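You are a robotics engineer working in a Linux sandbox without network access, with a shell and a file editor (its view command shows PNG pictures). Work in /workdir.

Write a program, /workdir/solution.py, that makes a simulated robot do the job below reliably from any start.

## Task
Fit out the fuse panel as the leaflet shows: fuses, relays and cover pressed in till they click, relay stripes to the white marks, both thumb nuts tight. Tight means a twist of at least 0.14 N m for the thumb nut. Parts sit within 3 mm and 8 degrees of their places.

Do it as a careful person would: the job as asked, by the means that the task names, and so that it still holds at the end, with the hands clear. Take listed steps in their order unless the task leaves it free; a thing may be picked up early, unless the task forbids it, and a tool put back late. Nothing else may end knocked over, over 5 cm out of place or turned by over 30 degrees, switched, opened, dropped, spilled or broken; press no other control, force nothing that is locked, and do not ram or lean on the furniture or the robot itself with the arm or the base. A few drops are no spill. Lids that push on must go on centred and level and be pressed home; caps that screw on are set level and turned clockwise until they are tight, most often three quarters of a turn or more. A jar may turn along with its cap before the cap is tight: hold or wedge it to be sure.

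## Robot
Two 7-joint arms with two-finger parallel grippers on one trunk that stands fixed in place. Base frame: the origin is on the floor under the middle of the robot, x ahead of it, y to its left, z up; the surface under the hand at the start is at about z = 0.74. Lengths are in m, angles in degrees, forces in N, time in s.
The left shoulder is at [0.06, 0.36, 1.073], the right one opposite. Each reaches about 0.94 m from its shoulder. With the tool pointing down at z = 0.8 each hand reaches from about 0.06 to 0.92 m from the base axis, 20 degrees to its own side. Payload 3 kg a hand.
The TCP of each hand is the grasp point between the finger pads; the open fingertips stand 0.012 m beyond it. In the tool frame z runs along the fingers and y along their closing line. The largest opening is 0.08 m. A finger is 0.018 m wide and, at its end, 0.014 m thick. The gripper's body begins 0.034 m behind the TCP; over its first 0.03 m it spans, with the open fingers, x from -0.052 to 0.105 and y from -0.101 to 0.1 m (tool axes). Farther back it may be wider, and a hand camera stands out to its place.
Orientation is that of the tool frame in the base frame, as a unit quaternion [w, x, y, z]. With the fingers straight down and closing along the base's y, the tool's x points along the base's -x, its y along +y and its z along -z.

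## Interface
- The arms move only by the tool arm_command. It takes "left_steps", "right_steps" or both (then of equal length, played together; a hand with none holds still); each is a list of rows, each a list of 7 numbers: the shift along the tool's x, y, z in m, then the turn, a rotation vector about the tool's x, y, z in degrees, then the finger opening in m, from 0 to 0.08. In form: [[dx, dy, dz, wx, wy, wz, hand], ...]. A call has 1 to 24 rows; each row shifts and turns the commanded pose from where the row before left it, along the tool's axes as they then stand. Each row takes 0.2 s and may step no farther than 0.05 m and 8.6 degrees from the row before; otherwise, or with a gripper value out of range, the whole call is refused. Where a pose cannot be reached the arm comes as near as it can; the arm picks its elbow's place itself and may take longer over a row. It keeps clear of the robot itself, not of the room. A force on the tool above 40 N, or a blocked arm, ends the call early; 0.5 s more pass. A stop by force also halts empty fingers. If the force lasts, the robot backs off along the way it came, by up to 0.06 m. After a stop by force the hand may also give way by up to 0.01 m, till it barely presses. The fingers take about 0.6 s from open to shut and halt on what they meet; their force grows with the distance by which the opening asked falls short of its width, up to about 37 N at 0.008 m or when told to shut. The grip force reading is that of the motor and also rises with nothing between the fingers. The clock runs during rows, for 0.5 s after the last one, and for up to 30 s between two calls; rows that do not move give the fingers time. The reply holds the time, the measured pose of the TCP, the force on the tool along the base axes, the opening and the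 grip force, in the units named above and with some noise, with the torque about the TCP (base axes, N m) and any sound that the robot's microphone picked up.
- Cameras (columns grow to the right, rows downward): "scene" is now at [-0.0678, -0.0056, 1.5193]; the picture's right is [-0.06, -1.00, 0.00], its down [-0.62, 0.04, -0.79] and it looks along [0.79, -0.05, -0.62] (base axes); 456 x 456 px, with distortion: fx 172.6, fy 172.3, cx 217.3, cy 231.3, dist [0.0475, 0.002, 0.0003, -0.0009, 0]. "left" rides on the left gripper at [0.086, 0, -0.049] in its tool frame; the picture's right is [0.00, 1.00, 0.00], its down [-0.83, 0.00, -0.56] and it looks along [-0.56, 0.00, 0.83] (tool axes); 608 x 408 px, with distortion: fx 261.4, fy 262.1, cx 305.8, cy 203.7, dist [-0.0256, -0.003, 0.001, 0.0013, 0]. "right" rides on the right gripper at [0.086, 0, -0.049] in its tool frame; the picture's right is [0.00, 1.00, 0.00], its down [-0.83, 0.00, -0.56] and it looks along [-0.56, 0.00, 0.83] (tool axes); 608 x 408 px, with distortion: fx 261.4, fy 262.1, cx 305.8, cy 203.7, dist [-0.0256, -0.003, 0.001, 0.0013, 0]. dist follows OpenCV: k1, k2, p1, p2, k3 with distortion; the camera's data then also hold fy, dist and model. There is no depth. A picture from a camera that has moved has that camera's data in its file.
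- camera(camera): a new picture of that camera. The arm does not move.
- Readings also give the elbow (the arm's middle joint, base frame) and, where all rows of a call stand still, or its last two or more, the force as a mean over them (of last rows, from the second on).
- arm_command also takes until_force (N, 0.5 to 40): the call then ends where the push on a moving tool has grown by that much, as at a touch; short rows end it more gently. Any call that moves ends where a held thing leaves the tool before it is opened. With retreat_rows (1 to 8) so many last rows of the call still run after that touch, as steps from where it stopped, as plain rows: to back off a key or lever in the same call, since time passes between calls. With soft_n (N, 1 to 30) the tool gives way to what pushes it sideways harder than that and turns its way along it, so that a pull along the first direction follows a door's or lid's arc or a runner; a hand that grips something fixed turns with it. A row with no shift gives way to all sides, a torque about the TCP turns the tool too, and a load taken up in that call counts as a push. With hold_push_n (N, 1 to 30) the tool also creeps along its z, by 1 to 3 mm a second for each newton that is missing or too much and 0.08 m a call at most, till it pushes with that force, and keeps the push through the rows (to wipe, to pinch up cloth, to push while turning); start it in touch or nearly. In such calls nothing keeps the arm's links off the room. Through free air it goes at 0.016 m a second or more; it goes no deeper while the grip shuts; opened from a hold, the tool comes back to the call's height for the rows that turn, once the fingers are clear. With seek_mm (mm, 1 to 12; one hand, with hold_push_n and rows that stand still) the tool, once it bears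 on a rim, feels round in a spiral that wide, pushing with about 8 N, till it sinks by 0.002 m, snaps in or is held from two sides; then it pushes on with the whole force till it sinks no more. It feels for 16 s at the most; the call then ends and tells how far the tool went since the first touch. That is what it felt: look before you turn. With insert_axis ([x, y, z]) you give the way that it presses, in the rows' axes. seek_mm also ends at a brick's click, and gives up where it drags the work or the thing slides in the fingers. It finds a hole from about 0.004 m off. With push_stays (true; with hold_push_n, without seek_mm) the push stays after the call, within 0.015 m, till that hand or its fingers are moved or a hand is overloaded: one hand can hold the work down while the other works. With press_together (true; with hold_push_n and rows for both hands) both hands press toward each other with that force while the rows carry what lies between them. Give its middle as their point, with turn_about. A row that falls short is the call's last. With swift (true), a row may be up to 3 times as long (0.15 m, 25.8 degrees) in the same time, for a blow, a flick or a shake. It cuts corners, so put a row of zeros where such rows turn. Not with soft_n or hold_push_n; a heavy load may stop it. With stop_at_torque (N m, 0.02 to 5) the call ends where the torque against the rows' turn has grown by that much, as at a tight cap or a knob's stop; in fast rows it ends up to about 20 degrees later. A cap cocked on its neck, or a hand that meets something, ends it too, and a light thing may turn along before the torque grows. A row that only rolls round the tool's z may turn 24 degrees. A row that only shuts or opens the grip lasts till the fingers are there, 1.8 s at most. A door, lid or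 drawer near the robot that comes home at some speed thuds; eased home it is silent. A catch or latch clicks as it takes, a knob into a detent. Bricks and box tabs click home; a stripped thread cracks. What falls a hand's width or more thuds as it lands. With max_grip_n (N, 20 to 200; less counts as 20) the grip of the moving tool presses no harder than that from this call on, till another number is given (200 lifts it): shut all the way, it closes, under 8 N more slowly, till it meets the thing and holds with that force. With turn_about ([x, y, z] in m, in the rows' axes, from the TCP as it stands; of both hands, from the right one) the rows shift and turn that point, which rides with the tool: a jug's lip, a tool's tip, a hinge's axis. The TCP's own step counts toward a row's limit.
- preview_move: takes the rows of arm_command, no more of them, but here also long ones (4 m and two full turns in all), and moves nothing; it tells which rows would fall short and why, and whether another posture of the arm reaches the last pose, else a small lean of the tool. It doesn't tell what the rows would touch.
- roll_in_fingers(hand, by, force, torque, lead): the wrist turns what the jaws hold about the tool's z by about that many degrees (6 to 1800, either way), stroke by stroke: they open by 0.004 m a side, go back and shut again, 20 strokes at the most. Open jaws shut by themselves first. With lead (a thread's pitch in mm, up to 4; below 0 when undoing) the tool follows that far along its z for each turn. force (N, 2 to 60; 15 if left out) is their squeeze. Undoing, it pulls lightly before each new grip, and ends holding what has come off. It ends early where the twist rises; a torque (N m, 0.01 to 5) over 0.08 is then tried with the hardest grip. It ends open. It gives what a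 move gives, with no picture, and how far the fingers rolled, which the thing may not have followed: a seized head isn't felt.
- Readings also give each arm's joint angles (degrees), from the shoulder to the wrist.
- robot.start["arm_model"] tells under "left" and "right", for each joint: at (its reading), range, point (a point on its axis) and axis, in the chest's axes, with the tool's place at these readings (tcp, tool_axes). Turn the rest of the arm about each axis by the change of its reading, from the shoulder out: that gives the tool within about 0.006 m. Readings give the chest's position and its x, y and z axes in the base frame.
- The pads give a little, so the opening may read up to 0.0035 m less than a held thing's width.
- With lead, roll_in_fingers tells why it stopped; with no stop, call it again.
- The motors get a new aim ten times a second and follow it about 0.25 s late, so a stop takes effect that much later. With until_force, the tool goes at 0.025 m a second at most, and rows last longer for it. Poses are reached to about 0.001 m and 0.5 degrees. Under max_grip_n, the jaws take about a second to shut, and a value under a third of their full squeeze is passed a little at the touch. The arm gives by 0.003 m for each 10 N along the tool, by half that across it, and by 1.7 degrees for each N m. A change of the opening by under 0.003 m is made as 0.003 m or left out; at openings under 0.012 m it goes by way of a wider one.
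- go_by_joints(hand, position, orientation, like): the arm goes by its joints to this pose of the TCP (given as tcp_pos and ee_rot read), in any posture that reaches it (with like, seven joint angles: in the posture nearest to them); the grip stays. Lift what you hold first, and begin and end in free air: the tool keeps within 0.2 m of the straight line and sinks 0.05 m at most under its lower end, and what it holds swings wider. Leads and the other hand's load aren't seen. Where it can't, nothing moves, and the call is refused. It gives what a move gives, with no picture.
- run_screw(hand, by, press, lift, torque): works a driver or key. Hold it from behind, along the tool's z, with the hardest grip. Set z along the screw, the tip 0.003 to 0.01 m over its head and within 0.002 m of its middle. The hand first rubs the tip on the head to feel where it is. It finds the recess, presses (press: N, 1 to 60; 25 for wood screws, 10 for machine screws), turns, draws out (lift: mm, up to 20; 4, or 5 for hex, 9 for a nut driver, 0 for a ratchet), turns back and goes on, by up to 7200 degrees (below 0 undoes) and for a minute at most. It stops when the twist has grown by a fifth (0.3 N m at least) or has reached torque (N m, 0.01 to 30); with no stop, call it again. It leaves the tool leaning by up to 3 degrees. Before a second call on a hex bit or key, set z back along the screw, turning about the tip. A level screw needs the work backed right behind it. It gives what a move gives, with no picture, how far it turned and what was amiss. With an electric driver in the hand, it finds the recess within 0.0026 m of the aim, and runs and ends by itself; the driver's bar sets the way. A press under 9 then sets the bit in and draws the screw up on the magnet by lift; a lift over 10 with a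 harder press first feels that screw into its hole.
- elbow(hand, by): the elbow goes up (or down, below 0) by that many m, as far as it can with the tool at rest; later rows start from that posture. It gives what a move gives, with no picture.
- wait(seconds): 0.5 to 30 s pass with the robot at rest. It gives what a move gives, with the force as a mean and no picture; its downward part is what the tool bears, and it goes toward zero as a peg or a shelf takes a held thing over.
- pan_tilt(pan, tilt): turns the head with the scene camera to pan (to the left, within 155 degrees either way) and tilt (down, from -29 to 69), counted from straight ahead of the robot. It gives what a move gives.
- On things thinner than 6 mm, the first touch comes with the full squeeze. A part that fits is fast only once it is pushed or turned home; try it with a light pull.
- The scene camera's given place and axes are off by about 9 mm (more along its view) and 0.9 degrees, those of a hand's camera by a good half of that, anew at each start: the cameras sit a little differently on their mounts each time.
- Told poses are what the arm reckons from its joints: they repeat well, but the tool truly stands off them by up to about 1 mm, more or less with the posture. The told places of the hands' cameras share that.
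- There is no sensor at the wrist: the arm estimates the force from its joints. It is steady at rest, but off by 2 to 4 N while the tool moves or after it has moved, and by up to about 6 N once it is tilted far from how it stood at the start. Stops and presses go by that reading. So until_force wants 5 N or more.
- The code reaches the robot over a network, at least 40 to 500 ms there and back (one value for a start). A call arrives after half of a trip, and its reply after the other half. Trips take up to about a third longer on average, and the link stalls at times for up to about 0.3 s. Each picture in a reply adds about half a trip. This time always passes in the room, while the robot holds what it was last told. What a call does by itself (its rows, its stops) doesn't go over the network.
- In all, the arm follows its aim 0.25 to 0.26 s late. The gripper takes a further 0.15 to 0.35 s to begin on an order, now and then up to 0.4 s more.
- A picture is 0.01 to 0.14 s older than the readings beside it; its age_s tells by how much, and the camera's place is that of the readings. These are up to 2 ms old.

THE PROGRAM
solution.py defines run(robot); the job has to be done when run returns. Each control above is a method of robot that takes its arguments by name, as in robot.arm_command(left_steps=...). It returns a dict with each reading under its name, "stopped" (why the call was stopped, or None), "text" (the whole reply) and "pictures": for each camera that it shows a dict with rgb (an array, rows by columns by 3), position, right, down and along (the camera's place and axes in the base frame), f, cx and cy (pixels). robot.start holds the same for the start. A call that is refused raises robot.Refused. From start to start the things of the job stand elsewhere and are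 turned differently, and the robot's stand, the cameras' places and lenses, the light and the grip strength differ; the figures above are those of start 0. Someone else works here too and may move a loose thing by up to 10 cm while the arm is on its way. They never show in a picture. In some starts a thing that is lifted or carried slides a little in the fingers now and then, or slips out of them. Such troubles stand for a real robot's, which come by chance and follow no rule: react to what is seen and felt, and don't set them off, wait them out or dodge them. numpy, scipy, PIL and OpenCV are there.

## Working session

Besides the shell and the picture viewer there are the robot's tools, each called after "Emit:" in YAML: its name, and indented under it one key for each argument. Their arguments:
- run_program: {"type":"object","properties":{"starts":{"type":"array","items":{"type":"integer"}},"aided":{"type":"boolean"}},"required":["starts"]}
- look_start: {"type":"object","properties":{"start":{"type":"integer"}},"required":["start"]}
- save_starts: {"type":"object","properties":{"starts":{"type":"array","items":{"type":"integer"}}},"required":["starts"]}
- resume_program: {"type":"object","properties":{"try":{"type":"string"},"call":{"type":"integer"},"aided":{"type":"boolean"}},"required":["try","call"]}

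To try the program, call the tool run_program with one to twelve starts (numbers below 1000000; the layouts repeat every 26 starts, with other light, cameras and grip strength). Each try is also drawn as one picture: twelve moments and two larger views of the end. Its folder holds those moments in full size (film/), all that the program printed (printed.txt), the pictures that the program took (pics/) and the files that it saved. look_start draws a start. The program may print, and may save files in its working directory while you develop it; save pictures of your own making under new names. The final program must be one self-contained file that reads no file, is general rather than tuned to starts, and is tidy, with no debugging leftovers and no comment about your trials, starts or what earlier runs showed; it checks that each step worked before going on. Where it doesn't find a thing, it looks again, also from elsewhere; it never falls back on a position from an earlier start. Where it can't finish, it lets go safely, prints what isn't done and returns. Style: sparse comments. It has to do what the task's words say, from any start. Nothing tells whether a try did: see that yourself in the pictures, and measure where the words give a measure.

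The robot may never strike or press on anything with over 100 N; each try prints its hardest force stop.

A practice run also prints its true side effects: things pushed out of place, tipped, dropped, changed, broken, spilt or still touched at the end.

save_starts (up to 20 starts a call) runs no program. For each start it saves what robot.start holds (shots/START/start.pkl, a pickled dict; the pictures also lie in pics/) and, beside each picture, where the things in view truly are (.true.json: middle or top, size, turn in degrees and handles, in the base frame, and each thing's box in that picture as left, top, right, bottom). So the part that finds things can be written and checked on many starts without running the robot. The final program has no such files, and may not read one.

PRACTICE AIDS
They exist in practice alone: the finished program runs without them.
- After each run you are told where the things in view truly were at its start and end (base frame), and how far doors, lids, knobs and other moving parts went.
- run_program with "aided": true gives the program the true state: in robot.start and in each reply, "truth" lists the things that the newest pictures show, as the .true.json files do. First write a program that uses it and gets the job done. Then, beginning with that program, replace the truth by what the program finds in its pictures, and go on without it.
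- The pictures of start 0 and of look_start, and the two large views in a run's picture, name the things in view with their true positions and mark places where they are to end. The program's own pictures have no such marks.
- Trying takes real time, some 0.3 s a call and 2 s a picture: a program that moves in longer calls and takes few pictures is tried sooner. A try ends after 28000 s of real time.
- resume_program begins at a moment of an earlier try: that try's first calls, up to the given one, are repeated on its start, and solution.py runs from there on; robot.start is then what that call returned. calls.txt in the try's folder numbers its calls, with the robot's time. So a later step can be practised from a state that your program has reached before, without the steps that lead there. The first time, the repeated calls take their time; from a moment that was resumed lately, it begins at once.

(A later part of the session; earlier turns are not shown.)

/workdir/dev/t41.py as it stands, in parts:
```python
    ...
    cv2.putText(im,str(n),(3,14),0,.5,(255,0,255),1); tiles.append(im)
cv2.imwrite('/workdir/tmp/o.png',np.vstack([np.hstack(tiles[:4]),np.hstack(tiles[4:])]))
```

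View /workdir/tmp/o1.png

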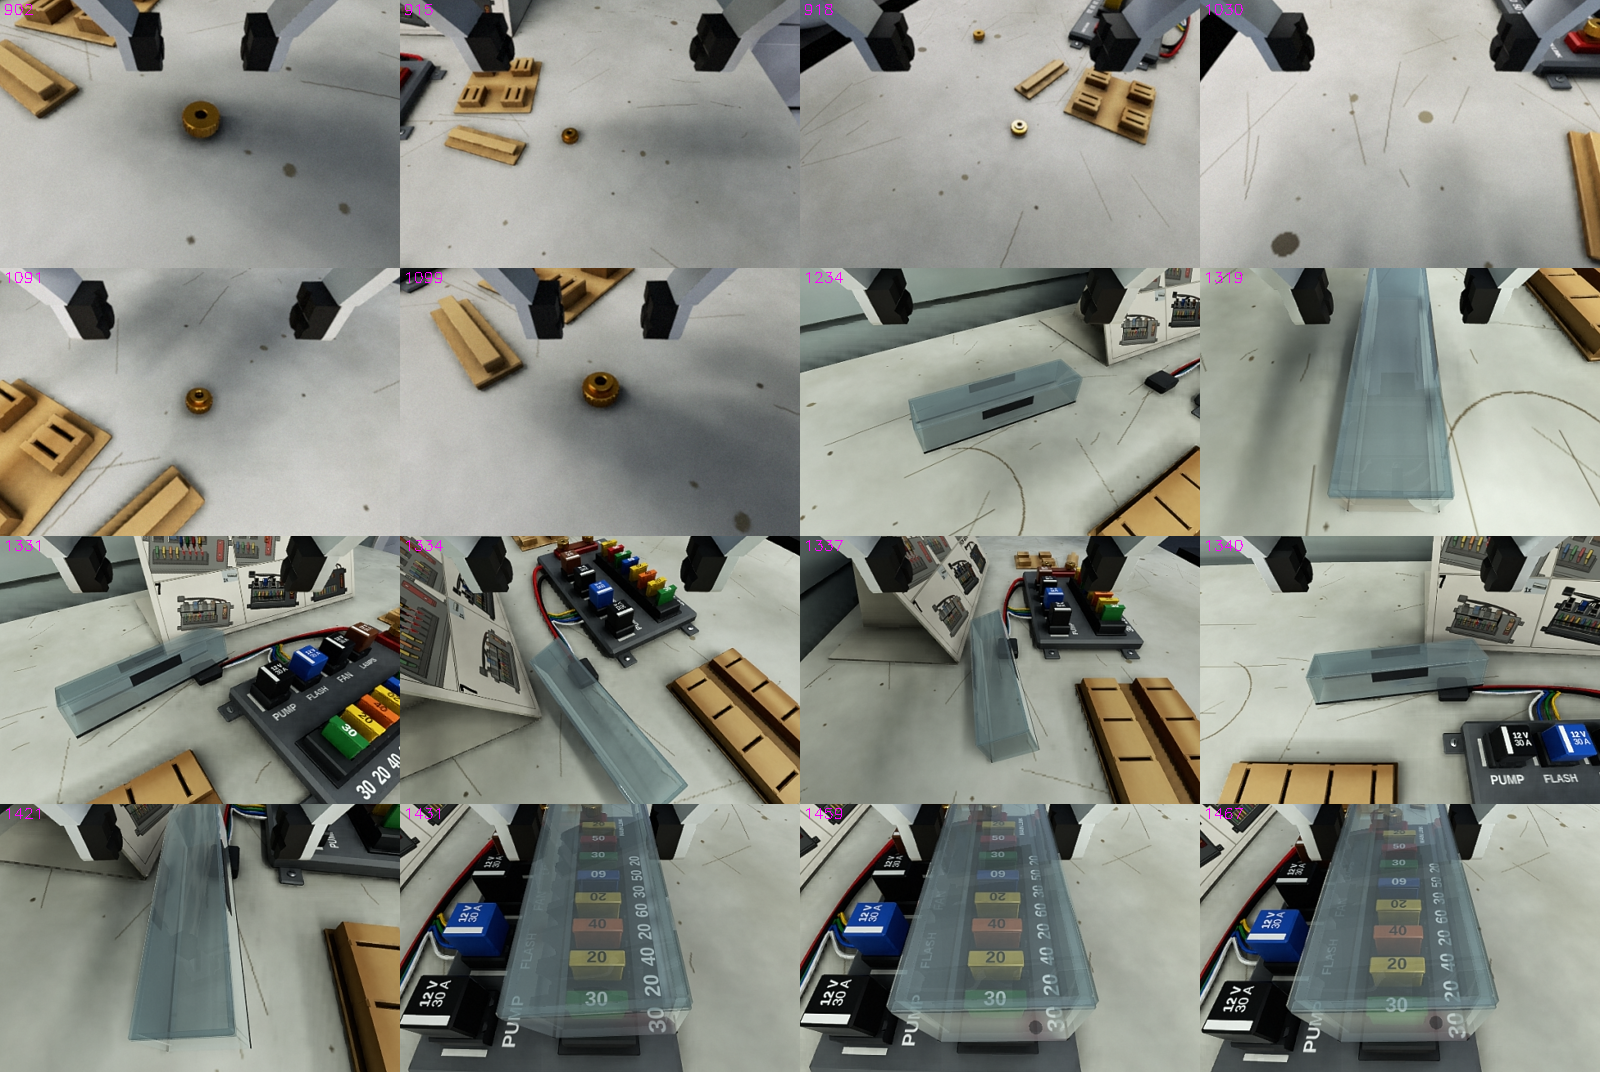

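View /workdir/tmp/o2.png

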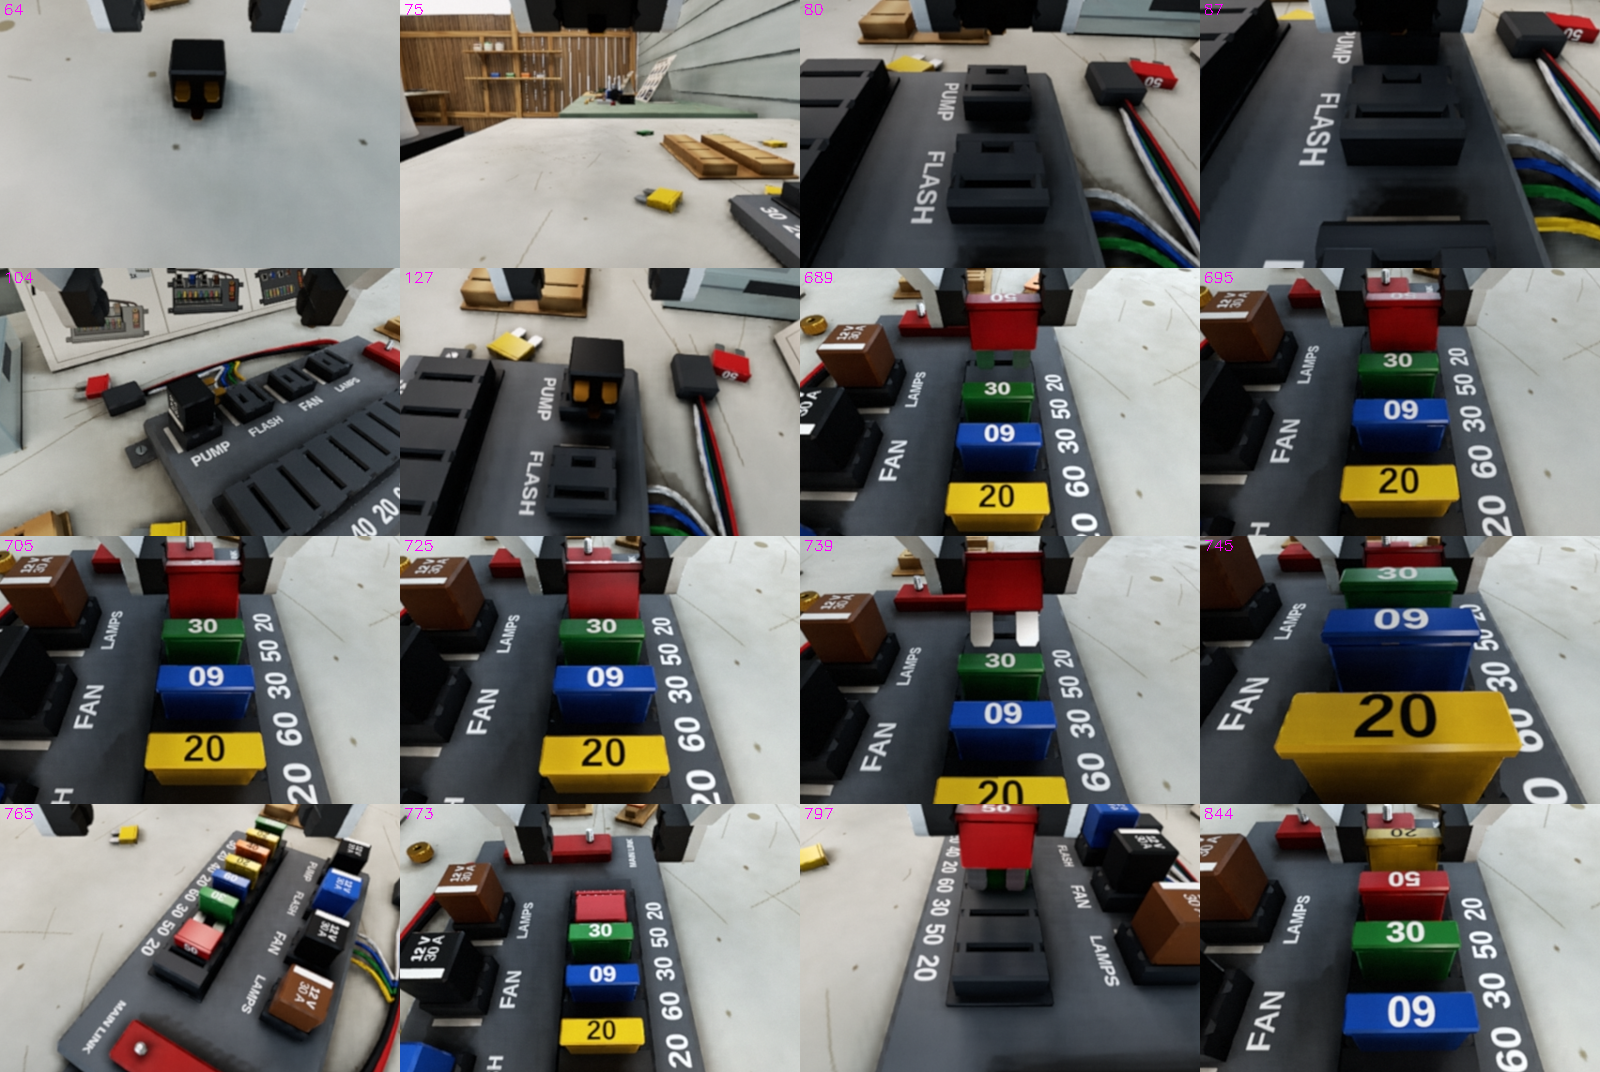

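```bash
cd /workdir; cat > dev/t45.py <<'E'
import glob,cv2,numpy as np,json
L={'043_start158':[387,414,509,681,1300],'043_start160':[468,603,910],'043_start161':[195,698],'043_start162':[424,470],'043_start165':[551,573],
'044_start166':[397,465,519,538],'044_start167':[646],'044_start168':[1240],'044_start169':[291],'044_start170':[209],'044_start171':[77,1195],'044_start172':[669],'044_start175':[482,639]}
ims=[]
for r,ns in L.items():
    F={int(f.split('/')[-1].split('_')[0]):f for f in glob.glob(f'/workdir/runs/{r}/pics/*t.png')}
    for n in ns:
        prev=max(k for k in F if k<n)
        for k in (prev,n):
            im=cv2.imread(F[k])[::-1,::-1]; h,w=im.shape[:2]; c=.8 if k==prev else .55; a,b=int(h*(1-c)/2),int(w*(1-c)/2)
            im=cv2.resize(im[a:h-a,b:w-b],(225,151),interpolation=cv2.INTER_AREA); cv2.putText(im,f'{r[-3:]} {k}',(3,14),0,.5,(255,0,255),1); ims.append(im)
while len(ims)%8: ims.append(0*ims[0])
cv2.imwrite('/workdir/tmp/o.png',np.vstack([np.hstack(ims[i:i+8]) for i in range(0,len(ims),8)]))
E
dev/py dev/t45.py; cmp solution.py final_043.py && cmp solution.py runs/044_start175/solution.py && echo "solution.py is the tested build"; grep -n "open(\|truth\|aided\|print(\|import \|TODO\|debug" solution.py; grep -n "#" solution.py | grep -v -- "-----" | cut -c1-170
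```

```text
solution.py is the tested build
7:import collections
8:import contextlib
9:import copy
10:import functools
11:import itertools
13:import cv2
14:import numpy as np
15:from scipy.optimize import least_squares
16:from scipy.spatial.transform import Rotation
2085:    print('Not done: ' + ', '.join(seat.name for seat in job.todo) if job.todo else 'The panel is fitted out.')
439:# The panel's frame: on the table under the middle of the fuse block, x away from the robot.
457:# Lettering on the plate: centre of its ink, half height and half width of a window around it.
465:# Parts have their origin in the body's middle and z pointing the way they go in.
595:            if name == 'brass':  # wood has the same hue, but is paler at any brightness
605:# Hue and its spread; then saturation and brightness, each as: none, full, full, none.
897:        self.off_centre = -0.022 if self.family == 'cover' else 0  # keeps its end in the camera's view
918:    if colour == 'black':  # among dark things only its blades and stripe give it away
988:        merits -= 0.1 * (kind is FUSE_COVER) * (poses[:, 2, 2] > -0.7)  # in doubt, it is the right way up
1124:            part.merit /= 0.65 + 0.35 * ramp(abs(part.pose[2, 0]), 0.2, 0.7)  # on its edge or end it shows less
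1210:# In the leaflet's order.
1223:TIPPING = downward() @ turn(X, [-40, 40])  # enough to tip the cover off its side onto its top
1461:        cloud = np.vstack([cloud, cloud + 0.006 * Z]) if part.kind is MAIN_LINK else cloud  # it can't go under things
1529:            if part.kind is FUSE_COVER:  # the strips on its sides tell which way up it lies
1557:HOME = 2.5 * MM  # how far the top of a seated part may feel off its height
1558:GIVE = 0.7 * MM  # of the arm, for each newton
1560:NUT_CORNERS = 0.85 * MM  # the jaws open by over this much on their way from its flats to its corners
1561:THREAD = 2200  # degrees that run a nut down its stud, with some to spare
1563:# Camera shots for the left arm, mirrored for the right: x, y, distance, yaw, pitch.
1683:                seen.merit += 0.2  # it bears out what was known
1792:        if abs(arm.pose[2, 1]) > 0.5:  # one finger is under it
```

View /workdir/tmp/o.png

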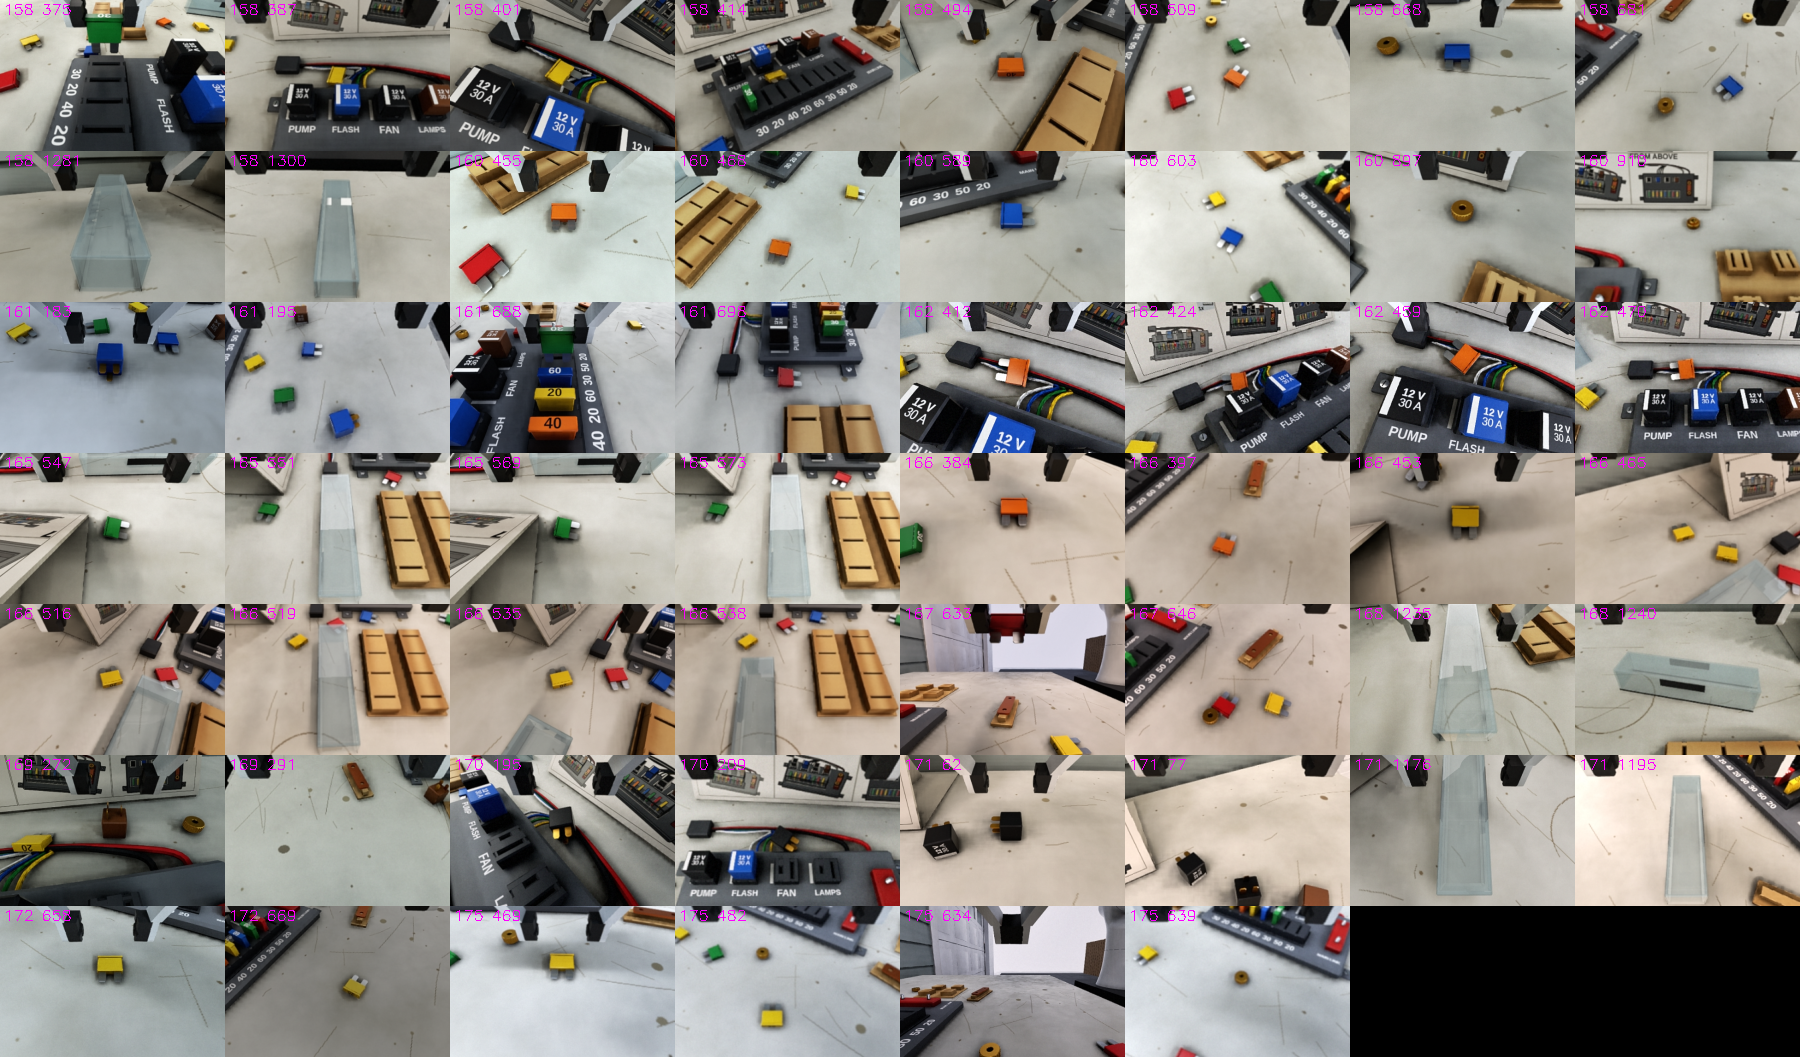

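```bash
cd /workdir; for d in runs/04[34]_start*; do cmp -s solution.py $d/solution.py && echo -n "same " || echo -n "DIFFERS:$d "; done; echo; cat runs/04[34]_start*/printed.txt | sort | uniq -c; python3 -c "import ast; ast.parse(open('solution.py').read()); print('parses')"
```

```text
same same same same same same same same same same same same same same same same same same 
     18 The panel is fitted out.
parses
```

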